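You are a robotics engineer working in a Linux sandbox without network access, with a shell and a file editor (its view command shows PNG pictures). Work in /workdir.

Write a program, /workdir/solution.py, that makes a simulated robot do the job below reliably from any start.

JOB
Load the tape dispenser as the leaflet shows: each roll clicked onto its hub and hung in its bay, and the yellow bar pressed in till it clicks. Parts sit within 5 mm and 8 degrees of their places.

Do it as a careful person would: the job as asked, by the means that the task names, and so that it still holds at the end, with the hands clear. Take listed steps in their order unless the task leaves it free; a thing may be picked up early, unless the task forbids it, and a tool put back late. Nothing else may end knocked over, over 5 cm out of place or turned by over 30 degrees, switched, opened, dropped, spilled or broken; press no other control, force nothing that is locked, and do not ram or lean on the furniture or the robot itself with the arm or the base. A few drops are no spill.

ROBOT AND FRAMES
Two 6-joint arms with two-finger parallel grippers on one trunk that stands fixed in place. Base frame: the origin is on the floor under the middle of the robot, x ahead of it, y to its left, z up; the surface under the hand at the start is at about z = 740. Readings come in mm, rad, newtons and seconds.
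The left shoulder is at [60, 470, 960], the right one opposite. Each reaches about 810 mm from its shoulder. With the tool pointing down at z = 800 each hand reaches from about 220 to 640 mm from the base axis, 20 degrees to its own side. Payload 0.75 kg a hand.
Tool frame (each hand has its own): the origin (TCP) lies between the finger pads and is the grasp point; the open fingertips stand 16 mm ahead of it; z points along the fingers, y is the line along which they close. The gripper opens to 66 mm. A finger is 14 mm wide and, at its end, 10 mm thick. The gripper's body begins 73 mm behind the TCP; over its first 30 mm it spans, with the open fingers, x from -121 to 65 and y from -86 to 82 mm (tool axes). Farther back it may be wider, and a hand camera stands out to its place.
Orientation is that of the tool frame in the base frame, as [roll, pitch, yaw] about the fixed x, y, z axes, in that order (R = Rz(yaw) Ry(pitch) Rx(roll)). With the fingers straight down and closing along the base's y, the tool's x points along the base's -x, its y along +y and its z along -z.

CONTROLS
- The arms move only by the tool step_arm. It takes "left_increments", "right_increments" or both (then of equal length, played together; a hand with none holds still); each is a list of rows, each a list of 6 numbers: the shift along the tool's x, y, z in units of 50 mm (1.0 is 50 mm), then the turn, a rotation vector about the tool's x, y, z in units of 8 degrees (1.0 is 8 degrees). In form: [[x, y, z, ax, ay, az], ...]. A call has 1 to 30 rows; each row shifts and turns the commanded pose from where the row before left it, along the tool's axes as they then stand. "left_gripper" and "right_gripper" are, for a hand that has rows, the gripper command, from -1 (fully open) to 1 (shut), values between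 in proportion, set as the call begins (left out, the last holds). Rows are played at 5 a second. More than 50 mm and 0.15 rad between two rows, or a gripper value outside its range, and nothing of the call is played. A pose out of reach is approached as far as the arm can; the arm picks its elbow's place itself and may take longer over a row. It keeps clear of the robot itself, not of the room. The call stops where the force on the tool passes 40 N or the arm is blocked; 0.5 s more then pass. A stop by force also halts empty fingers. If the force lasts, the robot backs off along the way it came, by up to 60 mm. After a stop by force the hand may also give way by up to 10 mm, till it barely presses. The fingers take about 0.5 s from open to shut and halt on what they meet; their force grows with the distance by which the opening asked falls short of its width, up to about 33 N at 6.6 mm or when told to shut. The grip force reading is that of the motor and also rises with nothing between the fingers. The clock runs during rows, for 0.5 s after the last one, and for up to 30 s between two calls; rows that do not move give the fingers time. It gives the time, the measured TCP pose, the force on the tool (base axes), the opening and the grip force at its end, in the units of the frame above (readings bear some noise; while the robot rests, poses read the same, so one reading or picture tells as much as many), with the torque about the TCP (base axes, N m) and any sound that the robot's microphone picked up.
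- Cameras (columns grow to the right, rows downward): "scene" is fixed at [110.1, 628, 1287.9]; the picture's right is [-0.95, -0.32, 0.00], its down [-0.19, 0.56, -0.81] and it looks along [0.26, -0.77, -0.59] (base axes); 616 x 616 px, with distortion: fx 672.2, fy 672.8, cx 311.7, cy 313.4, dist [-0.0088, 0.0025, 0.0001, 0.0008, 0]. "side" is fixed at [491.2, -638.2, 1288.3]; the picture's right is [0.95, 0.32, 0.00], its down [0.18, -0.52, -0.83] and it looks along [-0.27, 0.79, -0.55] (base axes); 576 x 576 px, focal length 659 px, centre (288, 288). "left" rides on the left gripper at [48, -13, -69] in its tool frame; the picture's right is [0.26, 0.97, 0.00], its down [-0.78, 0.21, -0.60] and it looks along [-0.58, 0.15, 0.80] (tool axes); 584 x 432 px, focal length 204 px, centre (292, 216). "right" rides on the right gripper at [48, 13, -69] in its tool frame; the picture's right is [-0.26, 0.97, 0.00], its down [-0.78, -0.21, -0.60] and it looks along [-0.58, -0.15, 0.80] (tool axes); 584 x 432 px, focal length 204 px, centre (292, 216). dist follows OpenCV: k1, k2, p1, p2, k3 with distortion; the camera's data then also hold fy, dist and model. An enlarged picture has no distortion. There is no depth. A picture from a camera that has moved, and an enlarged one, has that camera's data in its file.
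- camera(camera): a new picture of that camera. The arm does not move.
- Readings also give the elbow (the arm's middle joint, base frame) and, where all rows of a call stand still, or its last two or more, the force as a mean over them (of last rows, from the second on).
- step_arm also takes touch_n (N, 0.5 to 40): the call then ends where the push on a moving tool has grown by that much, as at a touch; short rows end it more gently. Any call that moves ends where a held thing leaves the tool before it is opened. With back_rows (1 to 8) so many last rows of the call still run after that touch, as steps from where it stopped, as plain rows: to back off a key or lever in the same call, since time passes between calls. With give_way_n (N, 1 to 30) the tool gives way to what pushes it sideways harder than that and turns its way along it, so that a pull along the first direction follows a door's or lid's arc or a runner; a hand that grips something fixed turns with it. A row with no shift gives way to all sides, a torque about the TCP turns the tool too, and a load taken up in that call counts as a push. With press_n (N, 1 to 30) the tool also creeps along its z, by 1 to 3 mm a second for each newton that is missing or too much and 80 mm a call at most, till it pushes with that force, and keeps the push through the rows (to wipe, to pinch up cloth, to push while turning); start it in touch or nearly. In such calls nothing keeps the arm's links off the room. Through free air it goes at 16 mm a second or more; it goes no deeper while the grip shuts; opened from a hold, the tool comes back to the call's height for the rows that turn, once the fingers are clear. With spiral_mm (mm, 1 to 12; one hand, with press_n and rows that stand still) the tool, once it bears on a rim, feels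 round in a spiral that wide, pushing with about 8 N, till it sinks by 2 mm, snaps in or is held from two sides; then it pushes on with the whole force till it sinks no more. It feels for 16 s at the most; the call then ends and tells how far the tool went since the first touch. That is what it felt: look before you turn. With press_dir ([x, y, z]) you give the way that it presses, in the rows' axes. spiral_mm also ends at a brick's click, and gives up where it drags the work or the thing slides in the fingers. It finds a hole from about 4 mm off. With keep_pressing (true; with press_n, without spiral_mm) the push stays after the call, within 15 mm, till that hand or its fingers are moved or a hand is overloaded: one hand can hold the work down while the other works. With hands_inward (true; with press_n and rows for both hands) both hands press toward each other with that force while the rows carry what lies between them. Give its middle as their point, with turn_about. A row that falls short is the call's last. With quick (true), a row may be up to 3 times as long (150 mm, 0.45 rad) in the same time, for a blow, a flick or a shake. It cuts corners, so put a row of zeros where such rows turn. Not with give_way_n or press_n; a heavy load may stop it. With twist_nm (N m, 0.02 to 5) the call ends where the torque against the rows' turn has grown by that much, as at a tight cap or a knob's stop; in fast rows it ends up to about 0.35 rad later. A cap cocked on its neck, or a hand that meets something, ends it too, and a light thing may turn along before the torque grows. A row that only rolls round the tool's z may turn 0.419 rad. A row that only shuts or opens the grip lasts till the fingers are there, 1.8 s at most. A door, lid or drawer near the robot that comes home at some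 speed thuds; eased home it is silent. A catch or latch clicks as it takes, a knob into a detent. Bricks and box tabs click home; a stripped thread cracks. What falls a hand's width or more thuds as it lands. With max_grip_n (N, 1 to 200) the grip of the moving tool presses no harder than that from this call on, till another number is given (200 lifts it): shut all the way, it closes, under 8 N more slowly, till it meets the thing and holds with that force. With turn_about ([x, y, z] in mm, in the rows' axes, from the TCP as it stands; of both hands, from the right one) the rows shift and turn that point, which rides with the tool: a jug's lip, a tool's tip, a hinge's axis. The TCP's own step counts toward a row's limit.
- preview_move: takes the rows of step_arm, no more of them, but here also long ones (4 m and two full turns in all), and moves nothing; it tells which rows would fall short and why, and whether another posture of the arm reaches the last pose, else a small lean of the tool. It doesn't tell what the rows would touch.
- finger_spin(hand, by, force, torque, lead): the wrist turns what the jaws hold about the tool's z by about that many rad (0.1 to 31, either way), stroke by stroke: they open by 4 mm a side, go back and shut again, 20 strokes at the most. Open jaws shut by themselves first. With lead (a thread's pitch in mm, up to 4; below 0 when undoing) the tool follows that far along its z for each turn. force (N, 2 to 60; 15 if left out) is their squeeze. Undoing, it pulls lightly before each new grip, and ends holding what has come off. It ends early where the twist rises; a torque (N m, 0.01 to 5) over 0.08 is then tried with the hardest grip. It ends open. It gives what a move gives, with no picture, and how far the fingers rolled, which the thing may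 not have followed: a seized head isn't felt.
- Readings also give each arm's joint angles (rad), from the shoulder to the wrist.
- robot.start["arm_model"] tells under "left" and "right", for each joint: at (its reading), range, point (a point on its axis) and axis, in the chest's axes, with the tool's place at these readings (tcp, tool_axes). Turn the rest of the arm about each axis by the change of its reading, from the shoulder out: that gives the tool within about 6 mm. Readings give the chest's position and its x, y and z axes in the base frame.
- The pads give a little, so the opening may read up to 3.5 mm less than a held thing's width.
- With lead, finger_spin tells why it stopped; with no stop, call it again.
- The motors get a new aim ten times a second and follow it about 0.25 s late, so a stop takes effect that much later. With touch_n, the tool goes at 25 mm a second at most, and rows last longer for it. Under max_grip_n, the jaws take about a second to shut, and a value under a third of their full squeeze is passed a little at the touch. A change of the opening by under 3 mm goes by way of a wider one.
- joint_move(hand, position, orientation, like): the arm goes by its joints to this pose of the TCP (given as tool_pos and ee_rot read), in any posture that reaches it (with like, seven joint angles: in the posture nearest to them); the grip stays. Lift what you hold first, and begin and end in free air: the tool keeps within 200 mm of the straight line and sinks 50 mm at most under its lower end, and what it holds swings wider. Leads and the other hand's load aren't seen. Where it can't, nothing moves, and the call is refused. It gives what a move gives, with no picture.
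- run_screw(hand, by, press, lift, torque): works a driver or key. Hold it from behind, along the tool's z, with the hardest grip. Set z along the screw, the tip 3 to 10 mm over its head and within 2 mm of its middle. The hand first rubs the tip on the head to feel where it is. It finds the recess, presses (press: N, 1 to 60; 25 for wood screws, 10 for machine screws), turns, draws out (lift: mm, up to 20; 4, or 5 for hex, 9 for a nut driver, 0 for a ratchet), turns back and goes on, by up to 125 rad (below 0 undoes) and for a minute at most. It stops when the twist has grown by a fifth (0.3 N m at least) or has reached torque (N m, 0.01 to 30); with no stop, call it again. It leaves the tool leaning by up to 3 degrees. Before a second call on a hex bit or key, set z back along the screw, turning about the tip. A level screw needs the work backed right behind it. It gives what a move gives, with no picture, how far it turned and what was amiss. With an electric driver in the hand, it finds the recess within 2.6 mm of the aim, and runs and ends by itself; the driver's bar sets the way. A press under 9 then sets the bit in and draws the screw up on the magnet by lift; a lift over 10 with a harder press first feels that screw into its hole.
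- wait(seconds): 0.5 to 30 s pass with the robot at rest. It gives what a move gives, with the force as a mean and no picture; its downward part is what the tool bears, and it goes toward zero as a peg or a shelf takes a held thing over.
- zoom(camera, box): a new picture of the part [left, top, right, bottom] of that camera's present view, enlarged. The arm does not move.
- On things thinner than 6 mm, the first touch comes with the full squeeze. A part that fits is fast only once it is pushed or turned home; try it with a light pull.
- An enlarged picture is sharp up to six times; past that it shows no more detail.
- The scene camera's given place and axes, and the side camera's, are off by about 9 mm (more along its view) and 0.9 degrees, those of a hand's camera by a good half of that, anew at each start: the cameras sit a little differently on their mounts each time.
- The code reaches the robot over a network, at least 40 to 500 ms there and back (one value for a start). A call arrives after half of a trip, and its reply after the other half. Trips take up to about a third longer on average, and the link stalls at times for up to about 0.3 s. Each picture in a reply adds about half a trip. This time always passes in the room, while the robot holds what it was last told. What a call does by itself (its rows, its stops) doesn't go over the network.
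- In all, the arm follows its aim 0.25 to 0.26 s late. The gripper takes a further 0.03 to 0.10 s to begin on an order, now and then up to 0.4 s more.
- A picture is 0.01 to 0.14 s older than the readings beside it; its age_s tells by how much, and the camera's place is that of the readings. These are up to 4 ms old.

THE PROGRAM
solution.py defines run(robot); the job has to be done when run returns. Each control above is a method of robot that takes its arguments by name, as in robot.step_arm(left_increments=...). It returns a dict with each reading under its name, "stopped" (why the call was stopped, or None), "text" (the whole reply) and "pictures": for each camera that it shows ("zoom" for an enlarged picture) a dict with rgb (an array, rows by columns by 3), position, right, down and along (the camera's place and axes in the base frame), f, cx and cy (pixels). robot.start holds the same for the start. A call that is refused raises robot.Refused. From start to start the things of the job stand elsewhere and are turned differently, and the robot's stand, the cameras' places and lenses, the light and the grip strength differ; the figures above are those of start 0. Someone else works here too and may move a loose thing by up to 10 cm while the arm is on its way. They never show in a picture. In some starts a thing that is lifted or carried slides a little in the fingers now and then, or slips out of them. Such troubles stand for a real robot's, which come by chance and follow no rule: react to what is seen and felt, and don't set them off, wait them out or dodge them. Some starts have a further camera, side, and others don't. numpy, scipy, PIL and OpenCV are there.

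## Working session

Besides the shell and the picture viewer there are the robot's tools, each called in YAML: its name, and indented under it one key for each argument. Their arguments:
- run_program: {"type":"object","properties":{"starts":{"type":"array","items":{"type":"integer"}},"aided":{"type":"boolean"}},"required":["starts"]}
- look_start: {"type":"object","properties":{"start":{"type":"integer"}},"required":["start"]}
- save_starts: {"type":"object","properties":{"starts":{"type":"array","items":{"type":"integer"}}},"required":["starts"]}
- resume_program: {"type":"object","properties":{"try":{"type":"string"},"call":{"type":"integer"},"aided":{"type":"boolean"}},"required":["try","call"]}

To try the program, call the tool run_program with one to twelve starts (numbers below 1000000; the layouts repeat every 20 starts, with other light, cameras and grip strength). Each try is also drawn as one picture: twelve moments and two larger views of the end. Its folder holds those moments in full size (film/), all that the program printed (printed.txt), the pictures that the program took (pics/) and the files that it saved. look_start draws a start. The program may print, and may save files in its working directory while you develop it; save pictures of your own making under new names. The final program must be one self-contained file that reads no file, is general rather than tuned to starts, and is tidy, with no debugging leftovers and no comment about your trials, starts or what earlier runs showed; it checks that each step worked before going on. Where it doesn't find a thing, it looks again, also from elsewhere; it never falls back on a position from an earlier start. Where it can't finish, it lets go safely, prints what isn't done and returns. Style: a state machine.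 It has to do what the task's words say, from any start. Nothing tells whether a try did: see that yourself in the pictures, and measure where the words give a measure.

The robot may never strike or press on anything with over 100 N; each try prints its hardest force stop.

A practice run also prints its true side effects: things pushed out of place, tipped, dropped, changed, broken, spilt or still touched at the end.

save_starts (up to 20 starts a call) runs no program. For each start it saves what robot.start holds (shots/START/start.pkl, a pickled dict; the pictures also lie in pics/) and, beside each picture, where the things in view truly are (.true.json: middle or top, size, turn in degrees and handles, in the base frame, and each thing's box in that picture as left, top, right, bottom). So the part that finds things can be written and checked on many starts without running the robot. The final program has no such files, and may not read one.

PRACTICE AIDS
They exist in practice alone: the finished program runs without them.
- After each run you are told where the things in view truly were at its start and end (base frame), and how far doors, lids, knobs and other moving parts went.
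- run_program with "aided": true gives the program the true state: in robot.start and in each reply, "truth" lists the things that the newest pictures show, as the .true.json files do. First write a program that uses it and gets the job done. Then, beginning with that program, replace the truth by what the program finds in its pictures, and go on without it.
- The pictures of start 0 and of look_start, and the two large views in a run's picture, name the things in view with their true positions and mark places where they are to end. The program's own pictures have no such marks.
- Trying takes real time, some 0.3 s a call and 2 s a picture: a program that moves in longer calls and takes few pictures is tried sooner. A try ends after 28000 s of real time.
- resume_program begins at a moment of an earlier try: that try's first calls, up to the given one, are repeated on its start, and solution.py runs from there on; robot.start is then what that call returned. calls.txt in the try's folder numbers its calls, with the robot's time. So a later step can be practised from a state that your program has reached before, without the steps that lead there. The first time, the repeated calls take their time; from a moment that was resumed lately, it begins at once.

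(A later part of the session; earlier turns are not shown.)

```bash
cd /workdir; cat src/80_job.py src/90_run.py
```

```text
# ---------------------------------------------------------------- the job

LOOKOUTS = ((10, -50), (30, 50), (90, -90), (90, 90), (-50, -150), (-50, 150), (60, -190), (60, 190), (-80, -20), (-80, 20))
MOST_STEPS, MOST_SETBACKS, MOST_FUMBLES, MOST_SLIDES = 160, 24, 3, 3


class Job:
    """The state machine. Each state is a method that returns the name of the next state."""

    def __init__(self, robot):
        self.robot = robot
        self.arms = [Arm(side, robot.start) for side in ('left', 'right')]
        self.dispenser = Dispenser()
        self.bar = Bar(self.dispenser)
        self.bays = [Bay('white', 'narrow', 49, 24, (WHITE, BLUE), self.dispenser, -36.5, 1),
                     Bay('kraft', 'wide', 51, 36, (KRAFT, RED), self.dispenser, 30.5, -1)]
        self.things = [self.dispenser, self.bar] + [thing for bay in self.bays for thing in (bay.roll, bay.hub, bay.reel)]
        fingers = Thing('fingers', None, [], FLIPS)
        self.world = World(self.arms, self.things + [fingers])
        self.room = Room(self.world, self.arms, self.things)
        self.eyes = Eyes(robot, self.world, self.room, fingers)
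        self.motion = Motion(robot, self.world, self.room, self.arms)
        self.parked = {arm: arm.solve(move(340, 400 * arm.outward, 1080) @ DOWN)[0] for arm in self.arms}
        self.planner = Planner(self.world, self.room, self.arms, self.parked)
        self.state, self.steps, self.setbacks, self.fumbles = 'begin', 0, 0, 0
        self.unseen, self.doubtful, self.looks, self.inspected = self.parts(), [], 0, False
        self.bay, self.part, self.attempt, self.slide = None, None, None, None
        self.home, self.bar_clicked, self.bar_presses, self.slides = set(), False, 0, 0

    def run(self):
        while self.state:
            self.steps += 1
            if self.steps > MOST_STEPS or self.setbacks > MOST_SETBACKS:
                self.state = 'give_up'
            self.take_stock()
            try:
                self.state = getattr(self, self.state)()
            except self.troubles() as trouble:
                print('Setback: %s.' % trouble)
                self.state, self.setbacks = 'recover', self.setbacks + 1

    def troubles(self):
        return Setback, self.robot.Refused, np.linalg.LinAlgError

    # ------------------------------------------------------------ how things stand

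    def parts(self):
        return [self.dispenser] + [thing for bay in self.bays for thing in bay.parts] + [self.bar]

    def offset(self, thing, base, seat):
        """Where a thing's middle lies from its seat on another thing, in the seat's axes, and its tilt there."""
        if thing.pose is None or thing.holder or base.pose is None:
            return np.full(3, math.inf), math.inf
        pose = inv(self.world.pose(base) @ seat) @ self.world.pose(thing)
        return carry(pose, thing.shape.middle) - thing.shape.middle, angle_between(pose[:3, 2], UP)

    def bar_height(self):
        """How far the bar, standing in its sockets, has yet to go down; infinite if it is elsewhere."""
        shift, tilt = self.offset(self.bar, self.dispenser, self.bar.seat())
        return shift[2] if norm(shift[:2]) < 6 and tilt < 0.12 and -5 < shift[2] < PEG_LENGTH - 1 else math.inf

    def roll_height(self, bay):
        """How far the roll, sitting on its hub, has yet to go down; infinite if it is elsewhere."""
        shift, tilt = self.offset(bay.roll, bay.hub, move(z=FLANGE_HIGH))
        return shift[2] if norm(shift[:2]) < 7 and tilt < 0.25 and -4 < shift[2] < bay.roll.width + 3 else math.inf

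    def take_stock(self):
        """Note which parts are home. Such a part keeps to its seat until it pops out or is seen well away from there."""
        if self.motion.popped:
            self.motion.popped, self.bar_clicked, self.bar_presses = False, False, 0
            self.home.discard(self.bar)
        for part in [self.bar] + [bay.reel for bay in self.bays]:
            shift, tilt = self.offset(part, self.dispenser, part.seat())
            if part in self.home:
                is_home = norm(shift) < 13 and tilt < 0.2
            elif part is self.bar:
                is_home = self.bar_height() < 3 and (self.bar_clicked or self.bar_presses > 2)
            else:
                is_home = abs(shift[0]) < 4.5 and norm(shift) < 7 and tilt < 0.12
            if is_home:
                self.home.add(part)
                self.world.put(part, self.world.pose(self.dispenser) @ part.seat(), GRASPED)
            else:
                self.home.discard(part)
        self.dispenser.riders = [thing for thing in self.things
                                 if thing in self.home or thing is self.bar and self.bar_height() < math.inf]

    def can_place(self, arm):
        if arm.way is not self.part.ways[0]:
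            return False
        worth = self.planner.best_place(arm, self.part)[0]
        if worth > 0.25:
            return True
        other = max(self.planner.best_holds(self.planner.other(arm), self.part))[0]
        return worth > min(0.4 * other, other)

    # ------------------------------------------------------------ small steps

    def park(self, arm):
        if not self.planner.is_parked(arm):
            self.motion.travel(arm, self.parked[arm])

    def see(self, arm, *things):
        for thing in self.eyes.look(arm, things):
            raise Setback('the %s is not where it was' % thing.name)

    def glance(self, arm, gap, thing, pose):
        """Where the hand or its load hides a thing from a pose, look at the thing from beside that pose."""
        def merit(place):
            reach = self.planner.rate(arm, gap, place, UP, 0)[0]
            return min(self.eyes.showing(arm, thing, place), 0.55, 2 * reach) - norm(place[:3, 3] - pose[:3, 3]) / 600
        if self.eyes.showing(arm, thing, pose) < 1.5 * ENOUGH_SHOWING:
            places = [move(r * math.cos(a), r * math.sin(a), 25) @ pose for r in (45, 80) for a in degrees(*range(0, 360, 30))]
            self.motion.travel(arm, self.planner.entry(arm, gap, max(places, key=merit), UP, 0))
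            self.see(arm, thing)

    def approach(self, arm, gap, goal, things, stops, back=UP, depth=STAND_OFF):
        """Come at goal() from its back, looking at the things from the stand-off and from each stop."""
        self.attempt = goal()
        self.glance(arm, gap, things[0], shifted(goal(), back, depth))
        self.motion.travel(arm, self.planner.entry(arm, gap, goal(), back, depth))
        arm.way_out = back, self.world.tool(arm)[:3, 3] @ back
        for distance in (depth, *stops):
            if distance < depth:
                self.motion.glide(arm, shifted(goal(), back, distance))
            before = goal()
            self.see(arm, *things)
            if norm(arm.gap(before, goal()) * (1, 1, 1, 60, 60, 60)) > 6 + distance / 7:
                raise Setback('the %s has been moved' % things[0].name)

    def leave(self, arm):
        """Back out to the stand-off, veering toward the shoulder where the arm would be at full stretch."""
        if arm.way_out:
            (back, level), tool = arm.way_out, self.world.tool(arm)
            goal = shifted(tool, back, level - tool[:3, 3] @ back)
            inward = (arm.shoulder - goal[:3, 3]) / norm(arm.shoulder - goal[:3, 3])
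            excess = arm.overreach(goal @ inv(tool) @ arm.pose(arm.q)) + 15
            self.motion.glide(arm, shifted(goal, inward, max(excess, 0)), 20.0, 8.0)
            arm.way_out = None

    def lift(self, arm):
        """Lift the load; where something overhangs it, first draw it out sideways."""
        points = carry(self.world.pose(arm.load), arm.load.shape.hull)

        def merit(shift):
            return min(3, *(self.room.leeway(arm.load, points + shift + UP * h) for h in range(2, 60, 6))) - norm(shift) / 10
        shift = max([np.zeros(3)] + [np.array(point) for r in (6, 12, 20) for point in circle(r, 2, 12)], key=merit)
        if shift.any() and points[:, 2].min() < TABLE + 8:
            self.motion.glide(arm, move(*shift) @ self.world.tool(arm), 10.0)
        arm.way_out = UP, self.world.tool(arm)[2, 3] + STAND_OFF
        self.leave(arm)

    def grasp(self, arm, gap, part, way, flip, how):
        grip = way.grip(flip, *how)

        def goal():
            return self.world.pose(part) @ grip
        self.motion.grip(arm, way.width + SPARE)
        self.approach(arm, gap, goal, [part], (26,), (self.world.pose(part) @ way.at(how[1]))[:3, 2])
        self.motion.settle(arm, goal(), 1.7)
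        self.motion.grip(arm, 0)
        if not way.width - 5 < arm.opening < way.width + 4:
            raise Setback('the %s is not between the fingers' % part.name)
        self.world.put(part, self.world.tool(arm) @ inv(way.grip(flip, *how[:3])), GRASPED, arm)
        arm.load, arm.way, arm.hold, self.fumbles = part, way, arm.opening, 0

    def bring(self, stops):
        """Carry the held part to its base. Returns the arm and the function that gives the tool's goal."""
        part, arm = self.part, self.part.holder
        self.park(self.planner.other(arm))
        there = self.planner.best_place(arm, part)[1]
        gap = self.planner.checker(arm, arm.way.width + 13, touching=[part.base])

        def goal():
            return self.world.pose(part.base) @ part.goal(inv(self.world.in_hand(part)), there)
        self.approach(arm, gap, goal, [part.base, part], stops, UP, part.stand_off)
        return arm, goal

    def release(self, arm):
        thing, arm.load = arm.load, None
        if thing.holder is arm:
            self.world.put(thing, self.world.pose(thing), GRASPED)
        self.motion.grip(arm, min(arm.opening + 13, WIDE_OPEN))

    def push(self, thing, opening, goal, force):
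        """Press a thing down onto its base with the fingertips, at the best goal(flip, lean, around). True at a click."""
        planner = self.planner
        gaps = {arm: planner.checker(arm, opening, touching=[thing, thing.base]) for arm in self.arms}

        def merit(choice, lean, around):
            arm, flip = choice
            return planner.rate(arm, gaps[arm], goal(flip, lean, around))[0] - 0.3 * abs(lean) - 0.1 * planner.is_parked(arm)
        _, (arm, flip), how = optimise(merit, list(itertools.product(self.arms, FLIPS)), [(-0.8, 0.8), AROUND], 14)
        self.park(planner.other(arm))
        self.motion.grip(arm, opening)
        clicks = self.motion.clicks
        self.approach(arm, gaps[arm], lambda: goal(flip, *how), [thing], (20,))
        self.motion.settle(arm, shifted(goal(flip, *how), UP, 4), 2.0)
        self.motion.step(arm, shifted(goal(flip, *how), UP, -1), 3.0, free=False)
        clicked = self.motion.clicks > clicks or self.motion.press(arm, force, 15)
        self.leave(arm)
        self.world.loosen(thing, GRASPED)
        self.see(arm, thing.base, thing)
        return clicked

    def lay_down(self, arm):
        """Set the load on a free patch of the table, the right way up if the grip allows it, and let go."""
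        if arm.load is None:
            return
        part, room, planner = arm.load, self.room, self.planner
        gap, hold = planner.checker(arm, arm.opening + 13, touching=[part]), inv(self.world.in_hand(part))
        rests = [part.shape.laid(turn(0, angle)) for angle in degrees(0, 180, 90, 270)]

        def lying(k, x, y, yaw, spin):
            return move(x, y, TABLE + 1) @ turn(2, yaw) @ rests[k] @ turn(2, spin * part.round)

        def merit(k, *how):
            pose = lying(k, *how)
            worth = min(planner.rate(arm, gap, pose @ hold)[0], room.leeway(part, carry(pose, part.shape.hull)) / 40)
            return worth * (1, 0.8, 0.4, 0.4)[k] / (1 + abs(how[1]) / 600) if worth > 0 else worth
        _, k, how = optimise(merit, range(4), [(room.front + 65, room.back - 65), (room.right + 130, room.left - 55), AROUND, AROUND])
        goal = lying(k, *how) @ hold
        self.park(planner.other(arm))
        self.motion.travel(arm, planner.entry(arm, gap, goal))
        arm.way_out = UP, self.world.tool(arm)[2, 3]
        for height in np.linspace(STAND_OFF, 0, 8)[1:]:
            if self.motion.step(arm, shifted(goal, UP, height)) > 5 and arm.is_propped():
                break
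        self.release(arm)

    # ------------------------------------------------------------ states that look and decide

    def begin(self):
        for arm in self.arms:
            arm.calibrated = self.eyes.calibrate(arm, self.eyes.view(arm, self.robot.start['pictures'][arm.side]))
        return 'survey'

    def survey(self):
        """Look from high above, each time from another place, until every part has been seen."""
        if self.looks == 2 * len(LOOKOUTS):
            return 'give_up'
        middle = World.MIDDLE if self.dispenser.pose is None else self.world.pose(self.dispenser)
        target, self.looks = middle[:3, 3] + (*LOOKOUTS[self.looks % len(LOOKOUTS)], 0), self.looks + 1
        arm = self.arms[(self.looks + self.looks // len(LOOKOUTS)) % 2]
        arm = arm if arm.load is None else self.planner.other(arm)
        self.park(self.planner.other(arm))
        self.motion.travel(arm, self.planner.viewpoint(arm, target, 420))
        view = self.eyes.snap(arm)
        arm.calibrated = arm.calibrated or self.eyes.calibrate(arm, view)
        for thing in self.parts():
            if thing.holder is None and self.spot(arm, view, thing):
                self.unseen, arm.placed = [other for other in self.unseen if other is not thing], True
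            if not self.room.stands and all(bay.hub.pose is not None for bay in self.bays):
                self.room.mark_out([bay.hub for bay in self.bays])
        if self.unseen or not all(each.placed for each in self.arms):
            return 'survey'
        self.looks = 0
        return 'examine' if self.doubtful else 'review'

    def spot(self, arm, view, thing):
        """Look for a thing where it was, and then everywhere. True if it was seen."""
        if thing.pose is not None and self.eyes.showing(arm, thing) > 2 * ENOUGH_SHOWING and not self.eyes.look(arm, [thing]):
            return True
        if thing not in self.unseen:
            return False
        if thing.tumbles and self.looks > 3 and thing not in self.doubtful:
            self.doubtful.append(thing)
        return self.eyes.detect(arm, view, thing, thing in self.doubtful)

    def examine(self):
        """A part that may have fallen or been upset gets a look from close by, from the nearer arm first."""
        part = self.doubtful[0]
        middle = carry(self.world.pose(part), part.shape.middle)
        if part not in self.dispenser.riders:
            for arm in sorted(self.arms, key=lambda each: norm(middle - each.shoulder)):
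                self.park(self.planner.other(arm))
                self.motion.travel(arm, self.planner.viewpoint(arm, middle, 270))
                if self.eyes.examine(arm, part):
                    self.eyes.look(arm, [part.base])
                    break
            else:
                part.pose = None
                raise Setback('it is not clear how the %s lies' % part.name)
        self.doubtful.remove(part)
        return 'examine' if self.doubtful else 'review'

    def review(self):
        """Choose the next step from where the parts have been seen, in the leaflet's order."""
        arm = next((arm for arm in self.arms if arm.load), None)
        if arm:
            if self.fumbles >= MOST_FUMBLES:
                return 'put_down'
            self.see(arm, self.part)
            return self.part.placing if self.can_place(arm) else 'hand_over'
        self.bay = bay = next((bay for bay in self.bays if bay.reel not in self.home), None)
        if self.bar not in self.home:
            self.part = self.bar
            return 'press_bar' if self.bar_height() < math.inf and self.bar_presses < 4 else 'pick'
        if bay is None:
            return 'finish'
        self.part = bay.parts[-1]
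        return 'press_roll' if self.roll_height(bay) < math.inf else 'pick'

    def recover(self):
        """After a setback, keep only what is firmly held, back out, and look at everything anew."""
        self.planner.failures += [] if self.attempt is None else [self.attempt]
        self.attempt = None
        for arm in self.arms:
            if arm.has_lost_load():
                if arm.load.holder is arm:
                    arm.load.pose = arm.load.holder = None
                arm.load = None
        self.unseen = [thing for thing in self.parts() if thing.holder is None]
        self.doubtful = [thing for thing in self.unseen if thing is self.part or thing in self.doubtful]
        for arm in self.arms:
            if arm.load is None:
                self.motion.grip(arm, arm.asked or min(arm.opening + 13, WIDE_OPEN))
        for arm in self.arms:
            try:
                self.leave(arm)
            finally:
                arm.way_out = None
        self.fumbles += 1
        return 'survey'

    def finish(self):
        if not self.inspected:
            self.unseen, self.part, self.inspected = self.parts(), None, True
            return 'survey'
        for arm in self.arms:
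            self.park(arm)
        print('The dispenser is loaded.')

    def give_up(self):
        """Lay down what is held, lift the hands clear and say what is left."""
        for arm in self.arms:
            for action in (self.leave, self.lay_down, self.lay_down, self.leave, self.park):
                try:
                    action(arm)
                except self.troubles() as trouble:
                    print('Setback: %s.' % trouble)
        left = [] if self.bar in self.home else ['the bar is not pressed in']
        left += ['the %s is not hung' % bay.roll.name for bay in self.bays if bay.reel not in self.home]
        print('Not done: %s.' % '; '.join(left or ['the last check']))

    # ------------------------------------------------------------ states that handle any part

    def pick(self):
        part = self.part
        worth, arm, *grip = self.planner.best_grip(part)
        if worth < CRAMPED and not self.dispenser.riders and self.slides < MOST_SLIDES:
            self.slides += 1
            self.slide = self.planner.best_slide(self.dispenser, part, max(worth + 0.1, 0))
            if self.slide is not None:
                return 'make_room'
        self.park(self.planner.other(arm))
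        self.grasp(arm, self.planner.checker(arm, grip[0].width + SPARE, touching=[part]), part, *grip)
        self.lift(arm)
        return 'review'

    def make_room(self):
        """Slide the dispenser a little by its post, away from a bar that no hand can get at."""
        dispenser, shift = self.dispenser, self.slide
        dispenser.slide = move(*(shift @ self.world.pose(dispenser)[:3, :3]))
        _, arm, *grip = self.planner.best_grip(dispenser)
        self.park(self.planner.other(arm))
        goal = move(*shift) @ self.world.pose(dispenser)
        self.grasp(arm, self.planner.checker(arm, grip[0].width + SPARE, touching=[dispenser]), dispenser, *grip)
        arm.load, dispenser.slid = None, dispenser.slid + shift
        self.world.put(dispenser, goal, (5, 5, 0.2, 0.002, 0.002, 0.05))
        self.motion.glide(arm, move(*shift) @ self.world.tool(arm), 10.0, 3.0)
        self.motion.grip(arm, arm.opening + 13)
        self.leave(arm)
        self.see(arm, dispenser)
        return 'review'

    def hand_over(self):
        """The other hand takes the part in the way that lets it be placed."""
        planner, part, way, giver = self.planner, self.part, self.part.ways[0], self.part.holder
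        taker, held = planner.other(giver), inv(self.world.in_hand(part))
        holds = sorted(planner.best_holds(taker, part), reverse=True)
        giving = planner.checker(giver, giver.opening, carry(inv(held), part.shape.hull), [part])
        taking = planner.checker(taker, way.width + SPARE, touching=[part])

        def poses(hold, x, y, z, heading, rise, roll, where):
            take = move(x, y, z) @ turn(2, heading * taker.outward) @ turn(1, -rise) @ turn(0, roll) @ turn(1, -math.pi / 2)
            offered = take @ inv(way.grip(*hold[1:], where))
            return offered @ held, take, (offered @ way.at(where))[:3, 2]

        def merit(hold, *how):
            give, take, back = poses(hold, *how)
            worth, q = planner.rate(giver, giving, give, -give[:3, 2], 50)
            balls = self.room.arm_balls(giver, give, giver.q if q is None else q, giver.opening)
            other = planner.rate(taker, lambda *at: taking(*at, balls), take, back)[0]
            if min(worth, other) <= 0:
                return min(worth, other) + 0.1 * (worth + other) - 0.2
            return min(worth, other) + 0.1 * (worth + other - give[2, 2] + 1) + (1080 - how[2]) / 2000
        worth, hold, how = optimise(merit, [hold for hold in holds if hold[0] > holds[0][0] - 0.2],
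                                    [(self.room.front + 80, self.room.back - 80), (-250, 250), (900, 1080), (1.2, 3.0), (0, 1.0),
                                     AROUND, AROUND], 28)
        if worth <= 0:
            return 'put_down'
        give = poses(hold, *how)[0]
        self.park(taker)
        self.motion.travel(giver, planner.entry(giver, giving, give, UP, 0))
        self.see(giver, part)
        balls = self.room.arm_balls(giver, self.world.tool(giver), giver.q, giver.opening)
        self.grasp(taker, lambda *at: taking(*at, balls), part, way, hold[1], (hold[2], how[-1]))
        taker.way_out, giver.way_out = None, (-give[:3, 2], 50 - self.world.tool(giver)[:3, 3] @ give[:3, 2])
        self.release(giver)
        self.leave(giver)
        return 'review'

    def put_down(self):
        """Where a hold is of no use, lay the part down and start afresh."""
        self.lay_down(self.part.holder)
        return 'recover'

    # ------------------------------------------------------------ states that fit the bar

    def set_bar(self):
        self.bar_clicked, self.bar_presses = False, 0
        arm, goal = self.bring((38, 20))
        clicks = self.motion.clicks
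        self.motion.lower(arm, shifted(goal(), UP, 1), PEG_LENGTH - 1)
        self.bar_clicked = self.motion.clicks > clicks or self.motion.press(arm, 24, 8)
        if not self.bar_clicked:
            self.see(arm, self.dispenser)
        self.release(arm)
        self.leave(arm)
        self.see(arm, self.dispenser, self.bar)
        return 'review'

    def press_bar(self):
        """Press on the bar's middle, and if that gives no click, over each peg."""
        along = (0, -PEG_X, PEG_X)[self.bar_presses % 3]

        def goal(flip, lean, around):
            return self.world.pose(self.bar) @ move(along, 0, BAR_HEIGHT + 2) @ turn(2, around) @ pinch(lean, flip)
        self.bar_clicked = self.push(self.bar, 2.0, goal, 30)
        self.bar_presses += 1
        return 'review'

    # ------------------------------------------------------------ states that fit a roll

    def set_roll(self):
        """Lower the roll over its hub as far as the fingers allow, and let it slide on."""
        bay, roll = self.bay, self.bay.roll
        arm, goal = self.bring((38,))
        depth = FLANGE_HIGH + roll.width - (inv(self.world.pose(bay.hub)) @ goal() @ self.world.in_hand(roll))[2, 3]
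        bay.clicks, bay.presses = self.motion.clicks, 0
        self.motion.lower(arm, goal(), depth)
        self.see(arm, bay.hub)
        self.release(arm)
        self.world.put(roll, self.world.pose(bay.hub) @ move(z=FLANGE_HIGH + 4), (1, 1, 5, 0.03, 0.03, 0.03))
        self.leave(arm)
        self.see(arm, bay.hub, roll)
        return 'review'

    def press_roll(self):
        """Both fingertips press on the roll, as near to the hub's axis as the opening allows."""
        bay = self.bay

        def goal(flip, lean, around):
            return aligned(self.world.pose(bay.roll), 2, UP) @ turn(2, around) @ bay.roll.thumbs(lean, flip)
        if self.motion.clicks == bay.clicks:
            self.push(bay.roll, WIDE_OPEN, goal, 30)
        bay.presses += 1
        if self.roll_height(bay) < 2.5 and (self.motion.clicks > bay.clicks or bay.presses > 2):
            self.world.put(bay.reel, self.world.pose(bay.hub), RESTING)
            bay.parts, bay.roll.pose, bay.hub.pose = [bay.reel], None, None
        bay.clicks = self.motion.clicks
        return 'review'

    def hang_reel(self):
        reel = self.part
        depth = WALL_TOP - SEAT_Z + reel.radius - 2
        arm, goal = self.bring((depth + 12,))
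        self.motion.lower(arm, goal(), depth)
        self.motion.press(arm, 6, 5)
        if self.world.tool(arm)[2, 3] < goal()[2, 3] - 4.5:
            raise Setback('the %s finds no support in its bay' % reel.name)
        self.release(arm)
        self.leave(arm)
        self.see(arm, self.dispenser, reel)
        return 'review'


def run(robot):
    Job(robot).run()
```

```bash
cd /workdir; cat dev/dbg.py; cat tools/build.py; cat tools/ed.py; cat tools/s.sh tools/f.sh; ls runs | tail -20; ls dev
```

```text
# ======== development hooks ========
import pickle, time, traceback, base64, zlib, io, os
np.set_printoptions(precision=1, suppress=True, linewidth=200)
LOG = []; OUT = open('log.txt', 'w'); D6 = np.array([1, 1, 1, 57.3, 57.3, 57.3])
def say(*a, loud=False):
    print(PROXY.n, *a, file=OUT, flush=True)
    if loud: print(PROXY.n, *a)
class Proxy:
    def __init__(s): s.n = 0; s.truth = {}; s.pic = None
    def bind(s, robot): s.robot = robot; s.start = robot.start; s.Refused = robot.Refused
    def __getattr__(s, name):
        f = getattr(s.robot, name)
        def call(**kw):
            s.n += 1
            try: r = f(**kw)
            except s.Refused as e: s.n -= 1; say('  ! refused', name, e); raise
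            for t in r.get('truth') or []: s.truth[t['name']] = t
            if r.get('pictures'): s.pic = list(r['pictures'].values())[0]
            extra = [l for l in r['text'].split('\n') if not l.startswith(('time', 'left', 'right', 'chest', 'truth', 'stops so far')) and name not in ('camera', 'zoom')]
            if r['stopped'] or extra: say('  !', name, r['stopped'], extra)
            LOG.append(('call', s.n, name, kw, {k: v for k, v in r.items() if k not in ('pictures', 'truth')}))
            return r
        return call
PROXY = Proxy()
def wrap(cls, name):
    def deco(f):
        old = getattr(cls, name)
        setattr(cls, name, lambda self, *a, **k: f(old, self, *a, **k))
    return deco
CUR = {}
def paint(view, shape, Z, bl, col):
    if CUR.get('view') is not view:
        CUR['view'] = view; CUR['im'] = np.clip(view.rgb[..., ::-1], 0, 255).astype(np.uint8).copy()
    for u in Outline(view, shape, Z, bl, 500).pixels: cv2.circle(CUR['im'], tuple(np.round(u * 16).astype(int)), 8, col, -1, cv2.LINE_AA, 4)
    os.makedirs('ov', exist_ok=True); cv2.imwrite('ov/%03d.jpg' % PROXY.n, CUR['im'], [1, 92])
_best = best_fit
def best_fit(view, shape, expected, cov, bl):
    f = _best(view, shape, expected, cov, bl); CUR['fit'] = (f, expected, cov, bl)
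    if not f.sure or CUR.get('detect'): say('    fit e%.2f c%.2f sh%.2f' % (getattr(f, 'edge', 0), getattr(f, 'colour', 0), f.share))
    if CUR.get('detect'): paint(view, shape, f.pose, bl, (0, 255, 0) if f.sure else (255, 0, 255))
    return f
@wrap(Eyes, 'track')
def _(old, s, arm, view, thing):
    CUR['fit'] = None; ok = old(s, arm, view, thing)
    if CUR['fit'] is None: say('  track', arm.side[0], thing.name, 'no fit'); return ok
    f, ex, cov, bl = CUR['fit']
    say('  track', arm.side[0], thing.name, ok, 'e%.2f c%.2f sh%.2f' % (getattr(f, 'edge', 0), getattr(f, 'colour', 0), f.share), to_twist(inv(ex) @ f.pose) * D6, 'sd', np.sqrt(np.diag(f.covariance)) * D6 if hasattr(f, 'covariance') else '')
    paint(view, thing.shape, f.pose, bl, (0, 255, 255) if ok else (255, 0, 255))
    LOG.append(('fit', PROXY.n, arm.side, thing.name, ex, cov, f.pose, ok, [a.opening for a in s.arms], bool(thing.holder), [Z for _, Z in bl], [t.name for t in s.things if t is not thing and t.pose is not None], view.gains))
    return ok
@wrap(Eyes, 'detect')
def _(old, s, arm, view, thing, *a, **k):
    CUR['detect'] = 1; ok = old(s, arm, view, thing, *a, **k); CUR['detect'] = 0
    say('  detect', arm.side[0], thing.name, ok, where(s.world, thing) if ok else '')
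    return ok
def where(w, t): T = w.pose(t); return '%s %s' % (carry(T, t.shape.middle), np.degrees(to_angles(T)))
@wrap(Eyes, 'examine')
def _(old, s, arm, thing):
    CUR['detect'] = 1; ok = old(s, arm, thing); CUR['detect'] = 0
    say('  examine', arm.side[0], thing.name, ok, where(s.world, thing) if ok else ''); return ok
@wrap(Motion, 'step')
def _(old, s, arm, goal, *a, **k):
    p0 = s.world.tool(arm)[:3, 3]
    try: return old(s, arm, goal, *a, **k)
    finally: say('    step', arm.side[0], goal[:3, 3] - p0, 'miss', arm.gap(goal, s.world.tool(arm)) * D6, 'F', arm.force, arm.opening)
@wrap(Motion, 'play')
def _(old, s, arm, *a, **k):
    try: return old(s, arm, *a, **k)
    finally:
        if CUR.get('press'): say('    press', s.world.tool(arm)[:3, 3], 'F', arm.force)
@wrap(Motion, 'press')
def _(old, s, *a, **k):
    CUR['press'] = 1
    try: return old(s, *a, **k)
    finally: CUR['press'] = 0
@wrap(Motion, 'travel')
def _(old, s, arm, goal, *a, **k):
    n = PROXY.n; r = old(s, arm, goal, *a, **k)
    say('   travel', arm.side[0], PROXY.n - n, 'calls', np.round(goal, 2).tolist(), 'miss', (arm.q - goal) * 1e3, 'tool', s.world.tool(arm)[:3, 3]); return r
@wrap(Motion, 'grip')
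def _(old, s, arm, opening, *a, **k):
    r = old(s, arm, opening, *a, **k); say('   grip', arm.side[0], round(opening, 1), '->', arm.opening); return r
class Pk(pickle.Pickler):
    def persistent_id(s, o):
        if o is PROXY: return 'robot'
        if isinstance(o, type) and o.__name__ in ('Job', 'Arm', 'Thing', 'World', 'Eyes', 'Room', 'Motion', 'Planner', 'Bay', 'Shape', 'View', 'Fit', 'Bar', 'Dispenser', 'Roll', 'Reel', 'Way'): return o.__name__
class Upk(pickle.Unpickler):
    def persistent_load(s, k): return PROXY if k == 'robot' else globals()[k]
def _view_state(v): return {k: x for k, x in v.__dict__.items() if k in ('f', 'centre', 'size', 'gains')}
View.__getstate__ = _view_state
def checkpoint(job):
    b = io.BytesIO(); Pk(b).dump((PROXY.n, job)); os.makedirs('ck', exist_ok=True)
    open('ck/%03d_%s.pkl' % (PROXY.n, job.state), 'wb').write(zlib.compress(b.getvalue()))
NAMES = {'dispenser': 'tape dispenser', 'white roll': 'double-sided tape roll', 'kraft roll': 'kraft tape roll', 'narrow hub': 'narrow hub', 'wide hub': 'wide hub', 'bar': 'tape rest bar', 'white reel': 'narrow hub', 'kraft reel': 'wide hub'}
def report(job):
    for t in job.things:
        tr = PROXY.truth.get(NAMES[t.name])
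        if t.pose is not None:
            T = job.world.pose(t); say('  is', t.name, t.holder and t.holder.side, carry(T, t.shape.middle), np.degrees(to_angles(T)), 'truth', tr and (tr['centre'], tr.get('yaw'), tr.get('tilt')))
def hook_state(name):
    @wrap(Job, name)
    def _(old, s):
        if name == 'review':
            try: return old(s)
            except Setback as e: say('SETBACK', name, e); raise
        checkpoint(s); t = time.process_time(); say('STATE', name, loud=LOUD)
        try: return old(s)
        except Exception as e: say('SETBACK', name, e); raise
        finally: say('  cpu %.0f' % (time.process_time() - t), getattr(s, 'note', '') or ''); s.note = None; report(s)
RESUME = None; LOUD = False
def patch(job): pass
@wrap(Eyes, 'calibrate')
def _(old, s, arm, view):
    ok = old(s, arm, view); f = CUR['fit'][0]
    say('  fingers', arm.side[0], ok, 'e%.2f c%.2f' % (getattr(f, 'edge', 0), getattr(f, 'colour', 0)), s.world.state[s.world.at[arm]][24:] * D6); return ok
_optimise = optimise
def optimise(*a, **k):
    r = _optimise(*a, **k); c = r[1] if isinstance(r[1], tuple) else (r[1],)
    say('   plan %.2f %s %s' % (r[0], ''.join(x.side[0] if hasattr(x, 'side') else 'w%d ' % x.width if hasattr(x, 'width') else '' if getattr(x, 'ndim', 0) else str(round(x)) for x in c), np.round(r[2], 2).tolist())); return r
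def run(robot):
    PROXY.bind(robot)
    for name in STATES:
        if hasattr(Job, name): hook_state(name)
    try:
        if RESUME:
            PROXY.n, job = Upk(io.BytesIO(zlib.decompress(base64.b64decode(RESUME)))).load()
        else: job = Job(PROXY)
        patch(job); job.run()
    except Exception: say(traceback.format_exc(), loud=True)
    finally: pickle.dump(LOG, open('log.pkl', 'wb'))
STATES = 'begin recover give_up survey examine review pick make_room put_down set_bar press_bar set_roll press_roll hand_over hang_reel finish'.split()
class Stop(Exception): pass
def upgrade(job):
    for t in job.things + [job.eyes.fingers]: t.riders = getattr(t, 'riders', [])
    job.motion.popped = getattr(job.motion, 'popped', False)
def stop_at(*names):
    for name in names:
        setattr(Job, name, lambda s: say('STOP'))
import sys,glob,base64
# usage: build.py final | dev [extra.py] [checkpoint.pkl]
src=''.join(open(f).read() for f in sorted(glob.glob('/workdir/src/*.py')))
if sys.argv[1]=='dev':
    src+=open('/workdir/dev/dbg.py').read()
    for a in sys.argv[2:]:
        src+=open(a).read() if a.endswith('.py') else '\nRESUME = %r\n'%base64.b64encode(open(a,'rb').read())
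open('/workdir/solution.py','w').write(src); compile(src,'solution.py','exec')
def sub(p,a,b,n=1):
    p='/workdir/'+p; s=open(p).read(); assert s.count(a)>=1,(p,a); s=s.replace(a,b) if n==0 else s.replace(a,b,n); open(p,'w').write(s)
def between(p,a,b,new):
    p='/workdir/'+p; s=open(p).read(); i=s.index(a); j=s.index(b,i); open(p,'w').write(s[:i]+new+s[j:])
#!/bin/bash
# compact view of a run's log
for r in "$@"; do echo "== $r"; grep -E 'STATE|SETBACK| !|False|  fit |detect|fingers' runs/$r/log.txt | grep -v "None \['heard: snap'\]" | grep -v "None \['stops so far" | sed -E 's/ sd \[.*//; s/ +/ /g' | awk '/STATE/{printf "%s%s:%s ", (p?"":""), $1,$3; p=1; next} {if(p)print ""; p=0; print}' | cut -c1-200 | head -${N:-60}; echo; done
#!/bin/bash
# f.sh RUN from to [keep 'is' pattern]
grep -v "stops so far" /workdir/runs/$1/log.txt | sed -E 's/ +/ /g; s/ sd \[.*//' | awk -v a=$2 -v b=$3 -v k="${4:-NONE}" '$1>=a && $1<=b && ($2!="is" || $0~k) && $2!="cpu"' | cut -c1-${W:-170} | head -${N:-50}
019_start19
019_start8
019_start9
020_start11
021_start11
022_start15
022_start17
022_start3
023_start17
024_start17
025_start11
025_start12
025_start16
025_start20
025_start21
025_start22
025_start24
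025_start6
026_start26
026_start6
an1.py
an2.py
an3.py
an4.py
an5.py
an6.py
an7.py
arm0.py
bal.py
bench.py
ck.py
dbg.py
disp.pkl
ef.py
exp1.py
exp2.py
exp3.py
fake.py
fit_disp0.py
fit_disp1.py
fit_fing.py
fit_fing2.py
fit_parts.py
kin.py
load.py
plan_all.py
refit.py
srch.py
x1.py
x2.py
x20.py
x23.py
x3.py
```

```bash
cd /workdir; tools/f.sh 026_start6 10 70 'dispenser|bar'; ls runs/026_start6 runs/026_start6/ck | head -40
```

```text
10 fit e0.77 c0.48 sh1.00
10 detect r kraft roll True [ 394.5 -209.2 758. ] [-0. 0. 0.]
11 fit e0.59 c0.53 sh0.88
12 fit e0.59 c0.54 sh0.88
13 fit e0.85 c0.46 sh0.99
13 detect r bar True [594.8 -40. 753. ] [-0.1 -0. 90.3]
13 is dispenser None [482.6 -35. 785. ] [ -0.1 0. -90.1] truth ([485.0, -39.0, 785.0], -91.0, 0)
13 is bar None [594.8 -40. 753. ] [-0.1 -0. 90.3] truth ([598.0, -45.0, 753.0], -91.0, 0)
13 STATE survey
15 travel r 2 calls [0.24, -0.23, 1.76, 0.0, 1.62, 0.24] miss [ -0.9 -21.3 2.1 2.2 -2.2 5.4] tool [ 337.1 -400.8 1085.4]
17 travel l 2 calls [-0.82, 0.39, 1.02, 0.01, 1.43, -0.82] miss [-4.7 -0.2 3.1 3.9 -0.6 1. ] tool [ 418.3 87.2 1070.2]
19 track l dispenser True e0.80 c0.80 sh1.00 [-0.8 10.9 -2.9 2.3 1.4 -2.2]
20 track l narrow hub True e0.76 c0.95 sh1.00 [-1.6 1.5 2.5 0.2 0.4 0. ]
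21 track l white roll True e0.84 c0.75 sh1.00 [ 0.2 1. -0.9 0.2 0.2 -0.1]
22 track l wide hub True e0.75 c0.88 sh1.00 [-1.2 0.9 -0.5 0.1 0.2 -0. ]
23 track l bar True e0.84 c0.35 sh1.00 [ 0.3 -0.4 -0.8 -0.3 -0.1 -0. ]
23 is dispenser None [485. -36.8 785. ] [ 0. 0. -90.3] truth ([485.0, -39.0, 785.0], -91.0, 0)
23 is bar None [597.1 -42.1 752.9] [-0.1 -0. 90. ] truth ([598.0, -45.0, 753.0], -91.0, 0)
23 STATE pick
23 plan 0.06 rw18 3 [3.43, -0.29, -3.2, 0.09, -0.25, 0.07]
23 plan 0.86 0 [-0.43, -0.08]
23 plan 0.87 3 [0.4, 1.25]
23 plan 0.97 0 [-0.06, 1.65]
23 plan 0.97 3 [0.06, -1.81]
23 plan 0.07 rw18 3 [-0.3, -3.15, 0.0, -0.24, 0.07]
23 plan 0.44 rw18 3 [2.86, -0.13, -3.74, 0.0, -0.5, 0.0]
23 plan 0.43 rw18 3 [3.27, -0.16, -3.44, 0.04, -0.46, 0.04]
23 plan 0.34 rw18 3 [3.8, -0.24, -3.46, 0.05, -0.33, -0.0]
23 plan 0.28 rw18 3 [1.76, -0.27, -3.39, 0.0, -0.29, 0.01]
23 plan 0.01 rw18 3 [1.85, -0.32, -3.47, 0.13, -0.19, -0.03]
23 plan 0.83 0 [-0.53, -4.0]
23 plan 0.84 3 [0.52, 3.26]
23 plan 0.99 0 [0.0, 2.17]
23 plan 0.99 3 [0.0, -2.23]
23 plan -0.00 rw18 3 [-0.32, -3.42, 0.0, -0.19, -0.02]
23 is dispenser None [485. -36.8 785. ] [ 0. 0. -90.3] truth ([485.0, -39.0, 785.0], -91.0, 0)
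23 is bar None [597.1 -42.1 752.9] [-0.1 -0. 90. ] truth ([598.0, -45.0, 753.0], -91.0, 0)
23 STATE make_room
23 plan 0.96 rw22 3 [3.57, 0.06, 3.01, 0.0, 0.0, 0.0]
25 travel l 2 calls [-0.24, -0.23, 1.76, -0.0, 1.62, -0.24] miss [ 0.8 -5. -1.7 0.1 0.1 -4.9] tool [ 337.9 399.7 1080.6]
26 grip r 40.0 -> 40.3
28 travel r 2 calls [0.85, 0.77, 0.99, 0.04, 1.33, -0.72] miss [ 3.2 0.5 2.7 1.5 -3.6 1.9] tool [419.3 -47.6 876.7]
29 track r dispenser True e0.76 c0.68 sh0.87 [ 0.5 1.5 0.3 0.5 0.5 -0.3]
30 step r [ 0.7 -0.9 -14.4] miss [-0.2 -0.1 -0.4 0.1 -0.1 0.1] F [-0.4 1.3 3. ] 40.3
31 step r [ 0.9 -0.8 -14. ] miss [ 0.4 0.6 -0.1 0. -0.1 0.1] F [0.8 0.7 1.9] 40.3
32 step r [ 0.3 -1.5 -14.3] miss [-0. 0.1 -0.5 -0.2 0.1 0. ] F [ 0.2 -0.8 2.6] 40.3
33 track r dispenser True e0.76 c0.65 sh0.70 [-0.2 0.2 0.4 0. 0.1 0. ]
34 step r [ 0.1 0. -12.6] miss [-0.1 -0.3 -1. -0.2 0.1 -0.1] F [-0.6 -1.3 1.7] 40.3
35 step r [ 0.2 0.3 -11.6] miss [ 0.4 0.4 0.2 -0.3 0.1 -0.1] F [0.4 1. 1.4] 40.3
36 grip r 0 -> 21.8
runs/026_start6:
calls.txt
ck
film
film.png
log.pkl
log.txt
ov
pics
printed.txt
solution.py

runs/026_start6/ck:
000_begin.pkl
000_survey.pkl
013_survey.pkl
023_make_room.pkl
023_pick.pkl
039_recover.pkl
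045_survey.pkl
054_examine.pkl
059_pick.pkl
069_recover.pkl
074_survey.pkl
083_examine.pkl
088_pick.pkl
098_recover.pkl
103_survey.pkl
112_examine.pkl
117_pick.pkl
127_recover.pkl
132_survey.pkl
141_examine.pkl
146_pick.pkl
156_recover.pkl
161_survey.pkl
170_examine.pkl
175_pick.pkl
186_recover.pkl
191_survey.pkl
```

look_start:
  start: 6

```text
time: 0.0
left_tool_pos: [347.9, 61.8, 1002.1]
left_ee_rot: [3.122, -0.012, 3.136]
left_force: [0.2, 0.8, 0.0]
left_moment: [-0.03, -0.02, 0.01]
left_opening: 66.2
left_gripper_force: 0.1
left_joint angles: [0.956, 0.538, 0.0, 0.986, 0.0, 1.642, 0.951]
left_elbow: [179.4, 304.1, 1184.2]
right_tool_pos: [366.1, -337.8, 989.2]
right_ee_rot: [-3.135, -0.017, -3.138]
right_force: [0.4, 0.2, 0.2]
right_moment: [0.01, 0.02, 0.0]
right_opening: 65.8
right_gripper_force: 0.1
right_joint angles: [0.408, -0.044, 0.0, 1.862, 0.002, 1.342, 0.403]
right_elbow: [101.6, -450.7, 1262.5]
chest position: [0.2, -0.0, 960.1]
chest axes: [[1.0, 0.0, 0.0], [0.0, 1.0, 0.0], [0.0, 0.0, 1.0]]
pictures: runs/027_start6/pics/000_scene.png, runs/027_start6/pics/000_right.png, runs/027_start6/pics/000_left.png, runs/027_start6/pics/000_side.png
```

View /workdir/runs/027_start6/pics/000_scene.png

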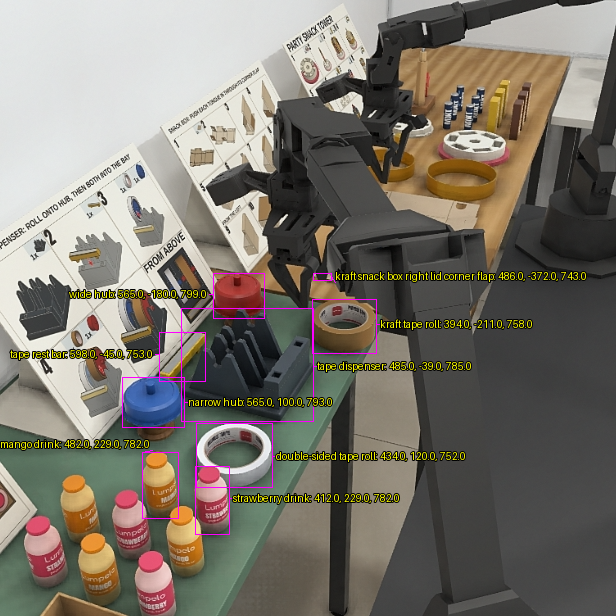

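```bash
cd /workdir; tools/f.sh 026_start6 36 46 'dispenser|bar'; cat runs/026_start6/calls.txt | sed -n 34,42p | cut -c1-300
```

```text
36 grip r 0 -> 21.8
37 step r [-4.2 7.3 0. ] miss [ 4.1 -7.1 0. -0.8 0.1 -0.1] F [ -9.2 -14.8 2.5] 21.8
38 step r [-8.3 14.4 -0. ] miss [ 8.4 -10.7 -0.1 -0.8 0.2 -1. ] F [ -9.6 -17.2 5.6] 21.8
39 step r [-12.6 18. 0.1] miss [ 12.6 -13.7 -0.3 -1. 0.3 -2. ] F [ -8.5 -19. 5.6] 21.8
39 SETBACK make_room something is in the way of the right hand
39 is dispenser None [464. -0.5 785. ] [ 0. 0. -90.3] truth ([485.0, -34.0, 785.0], -93.0, 0)
39 is bar None [596.3 -43.5 752.9] [-0.1 -0. 90. ] truth ([598.0, -45.0, 753.0], -91.0, 0)
39 STATE recover
40 grip l 66.2 -> 66.2
41 grip r 34.8 -> 34.6
42 step r [-0. -0. 17.7] miss [-0.2 0.6 -7.6 -0.1 0.3 -0. ] F [ 1.7 2.3 -2.6] 34.6
43 step r [ 0.2 -0.6 25.4] miss [-0.2 0.1 -2.5 -0.1 0.2 -0. ] F [ 0. 0.6 -4.2] 34.6
44 step r [ 0.2 -0.1 20.2] miss [-0.2 0.9 -0.1 0.2 0. -0.1] F [ 2.6 2.3 -3.4] 34.6
45 step r [ 0.2 -0.9 17.8] miss [-0.9 0.4 0.1 0.2 0. 0.1] F [ 1.4 0.7 -3.4] 34.6
45 is dispenser None [464. -0.5 785. ] [ 0. 0. -90.3] truth ([484.0, -33.0, 785.0], -94.0, 0)
45 is bar None [596.3 -43.5 752.9] [-0.1 -0. 90. ] truth ([598.0, -45.0, 753.0], -91.0, 0)
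45 STATE survey
34 99.9 s step_arm
35 101.3 s step_arm
36 102.9 s step_arm
37 104.5 s step_arm
38 106.7 s step_arm
39 109.3 s step_arm
40 110.9 s step_arm
41 112.4 s step_arm
42 114.0 s step_arm
```

```bash
cd /workdir; N=70 tools/f.sh 025_start6 22 75 'bar'; ls runs | grep start6
```

```text
22 track l wide hub True e0.75 c0.88 sh1.00 [-1.1 1.4 -1.5 0.2 0.2 0. ]
23 track l bar True e0.83 c0.30 sh1.00 [ 0.4 -0.7 -0.9 -0.2 -0.1 -0. ]
23 is bar None [596.6 -42.9 752.9] [-0.1 -0. 90. ] truth ([598.0, -45.0, 753.0], -91.0, 0)
23 STATE pick
23 plan 0.03 rw18 3 [3.19, -0.32, -2.88, 2.84, -0.24, 0.08]
23 plan 0.87 0 [-0.41, -0.54]
23 plan 0.87 3 [0.4, 2.23]
23 plan 0.97 0 [-0.06, 1.74]
23 plan 0.97 3 [0.06, -0.28]
23 plan 0.07 rw18 3 [-0.31, -3.16, 0.04, -0.23, 0.06]
25 travel l 2 calls [-0.24, -0.23, 1.76, -0.0, 1.62, -0.24] miss [ 0.9 -3.7 -2.5 -1.4 2.5 -0.9] tool [ 338.4 399.5 1080.1]
26 grip r 36.0 -> 36.3
28 travel r 2 calls [0.58, 1.04, 0.64, 0.19, 1.1, 1.98] miss [ -0.6 10.1 -10.2 2.3 -2.3 -3.1] tool [595.4 -84.4 838.8]
29 track r bar True e0.78 c0.47 sh1.00 [-4.1 -3.3 0.4 -0.1 -0.4 -0.1]
30 step r [ 0.5 -1.7 -13.7] miss [-0.1 -0.9 -0.4 -0.1 0.1 0. ] F [-0.3 0.3 2.5] 36.3
31 step r [ 0.7 -0.9 -13.3] miss [-0.7 0.2 -0.3 -0.2 0.1 -0.1] F [0.6 0.5 2.4] 36.3
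32 step r [ 1.3 -1.9 -13.3] miss [-1.6 -0.4 -3.4 -0.3 0.4 0.1] F [2.6 2.7 0.6] 36.3
33 track r bar True e0.84 c0.59 sh0.82 [ 0.5 0.3 0.8 -0.1 -0.5 0.1]
34 step r [ 0.7 0.3 -11.1] miss [-0.3 -0.9 -0.5 -0.3 0.2 -0.3] F [-2.1 -1.4 1.2] 36.3
35 step r [ 1. 1.2 -10.7] miss [-0.7 0.6 7.8 0.2 0.3 0.6] F [ 1.6 -2.3 13.6] 36.3
35 SETBACK pick something is in the way of the right hand
35 is bar None [595.6 -43.1 752.9] [-0.1 -0. 89.9] truth ([605.0, -16.0, 753.0], -90.0, 0)
35 STATE recover
36 grip l 66.2 -> 66.2
37 grip r 36.0 -> 36.3
38 step r [-0. -0. 19.8] miss [ -2.3 -1.5 -11.3 -0.5 0.6 0.3] F [ 1.5 1. -4. ] 36.3
39 step r [ 2.2 1.5 31.1] miss [ 1.8 0.8 1.8 0.2 -0.4 0. ] F [ 6.2 3.3 -1.8] 36.3
40 step r [-1.8 -0.8 18. ] miss [-0.3 -0.6 -2.1 -0.1 -0.1 0.3] F [ 5.2 2.6 -3.8] 36.3
40 is bar None [595.6 -43.1 752.9] [-0.1 -0. 89.9] truth ([605.0, -16.0, 753.0], -90.0, 0)
40 STATE survey
42 travel r 2 calls [0.75, 0.35, 1.03, -0.0, 1.55, 0.75] miss [ 0.4 -11.3 5.9 0.8 -0.5 4.1] tool [ 420.6 -134.5 1084.4]
44 track r dispenser True e0.71 c0.66 sh1.00 [-1.6 1.7 -1.2 0.4 0.2 0. ]
45 track r narrow hub True e0.66 c0.90 sh1.00 [-0.7 -0.9 1.4 -0.1 0.1 -0. ]
46 track r white roll True e0.67 c0.65 sh0.77 [ 0.7 0.8 -1.4 0.2 0.1 -0.1]
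47 track r wide hub True e0.73 c0.94 sh0.97 [ 0. 0.5 1.1 0. 0.2 -0. ]
48 track r kraft roll True e0.78 c0.41 sh1.00 [-0. -0.1 -0.9 -0.1 0.1 -0. ]
49 fit e0.62 c0.19 sh1.00
49 track r bar True e0.76 c0.32 sh1.00 [ 19.7 0.4 18.7 -12.2 4.9 -1.8]
49 is bar None [593.2 -22.6 769.9] [-12.3 4.5 87.7] truth ([605.0, -16.0, 753.0], -90.0, 0)
49 STATE examine
51 travel r 2 calls [0.69, 0.72, 0.87, 0.01, 1.14, 0.69] miss [-4.7 -3.5 1.8 4.8 2.5 -2.6] tool [538.1 -75. 957.3]
53 fit e0.78 c0.45 sh1.00
53 fit e0.69 c0.54 sh1.00
53 fit e0.61 c0.29 sh1.00
53 fit e0.79 c0.49 sh1.00
53 examine r bar True [608.3 -15.5 755.4] [-82.3 -2. 91.6]
54 track r dispenser True e0.71 c0.58 sh0.32 [ 2.4 -2. 0.4 -0.1 -0.2 -0. ]
54 is bar None [609.2 -13.2 756. ] [-82.5 -2.3 91.6] truth ([605.0, -16.0, 753.0], -90.0, 0)
54 STATE pick
54 plan 0.87 0 [-0.41, -2.57]
54 plan 0.87 3 [0.4, 2.18]
54 plan 0.97 0 [-0.04, 1.48]
54 plan 0.97 3 [0.04, -1.83]
54 plan -0.18 rw16 3 [-0.42, -2.51, 0.01, -0.44, -0.0]
55 grip r 34.0 -> 34.0
55 SETBACK pick the right arm cannot reach that far
55 is bar None [609.2 -13.2 756. ] [-82.5 -2.3 91.6] truth ([605.0, -16.0, 753.0], -90.0, 0)
55 STATE recover
56 grip l 66.2 -> 66.2
57 grip r 34.0 -> 34.0
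57 is bar None [609.2 -13.2 756. ] [-82.5 -2.3 91.6] truth ([605.0, -16.0, 753.0], -90.0, 0)
57 STATE survey
59 travel r 2 calls [0.75, 0.35, 1.04, -0.0, 1.55, 0.74] miss [-0. -2.6 0.7 -0. -2.9 -1.8] tool [ 421. -133.8 1082. ]
61 track r dispenser True e0.72 c0.60 sh1.00 [-1.9 1.4 -0.9 0.2 0.2 -0. ]
62 track r narrow hub True e0.66 c0.90 sh1.00 [-0.5 -0.5 1.2 -0. 0.1 -0. ]
63 track r white roll True e0.62 c0.70 sh0.75 [ 0.7 1.2 -1.5 0.2 0.1 -0.1]
64 track r wide hub True e0.73 c0.94 sh0.95 [0.2 0.8 0.9 0.1 0.2 0. ]
65 track r kraft roll True e0.78 c0.42 sh1.00 [ 0.1 -0.1 -1. -0.1 0.1 0.1]
66 track r bar True e0.79 c0.47 sh1.00 [-0.1 3.2 -0.1 -0.2 -0.4 -0.1]
66 is bar None [608.7 -13.5 753.8] [-82.5 -2.3 91.7] truth ([605.0, -16.0, 753.0], -90.0, 0)
017_start6
018_start6
025_start6
026_start6
027_start6
```

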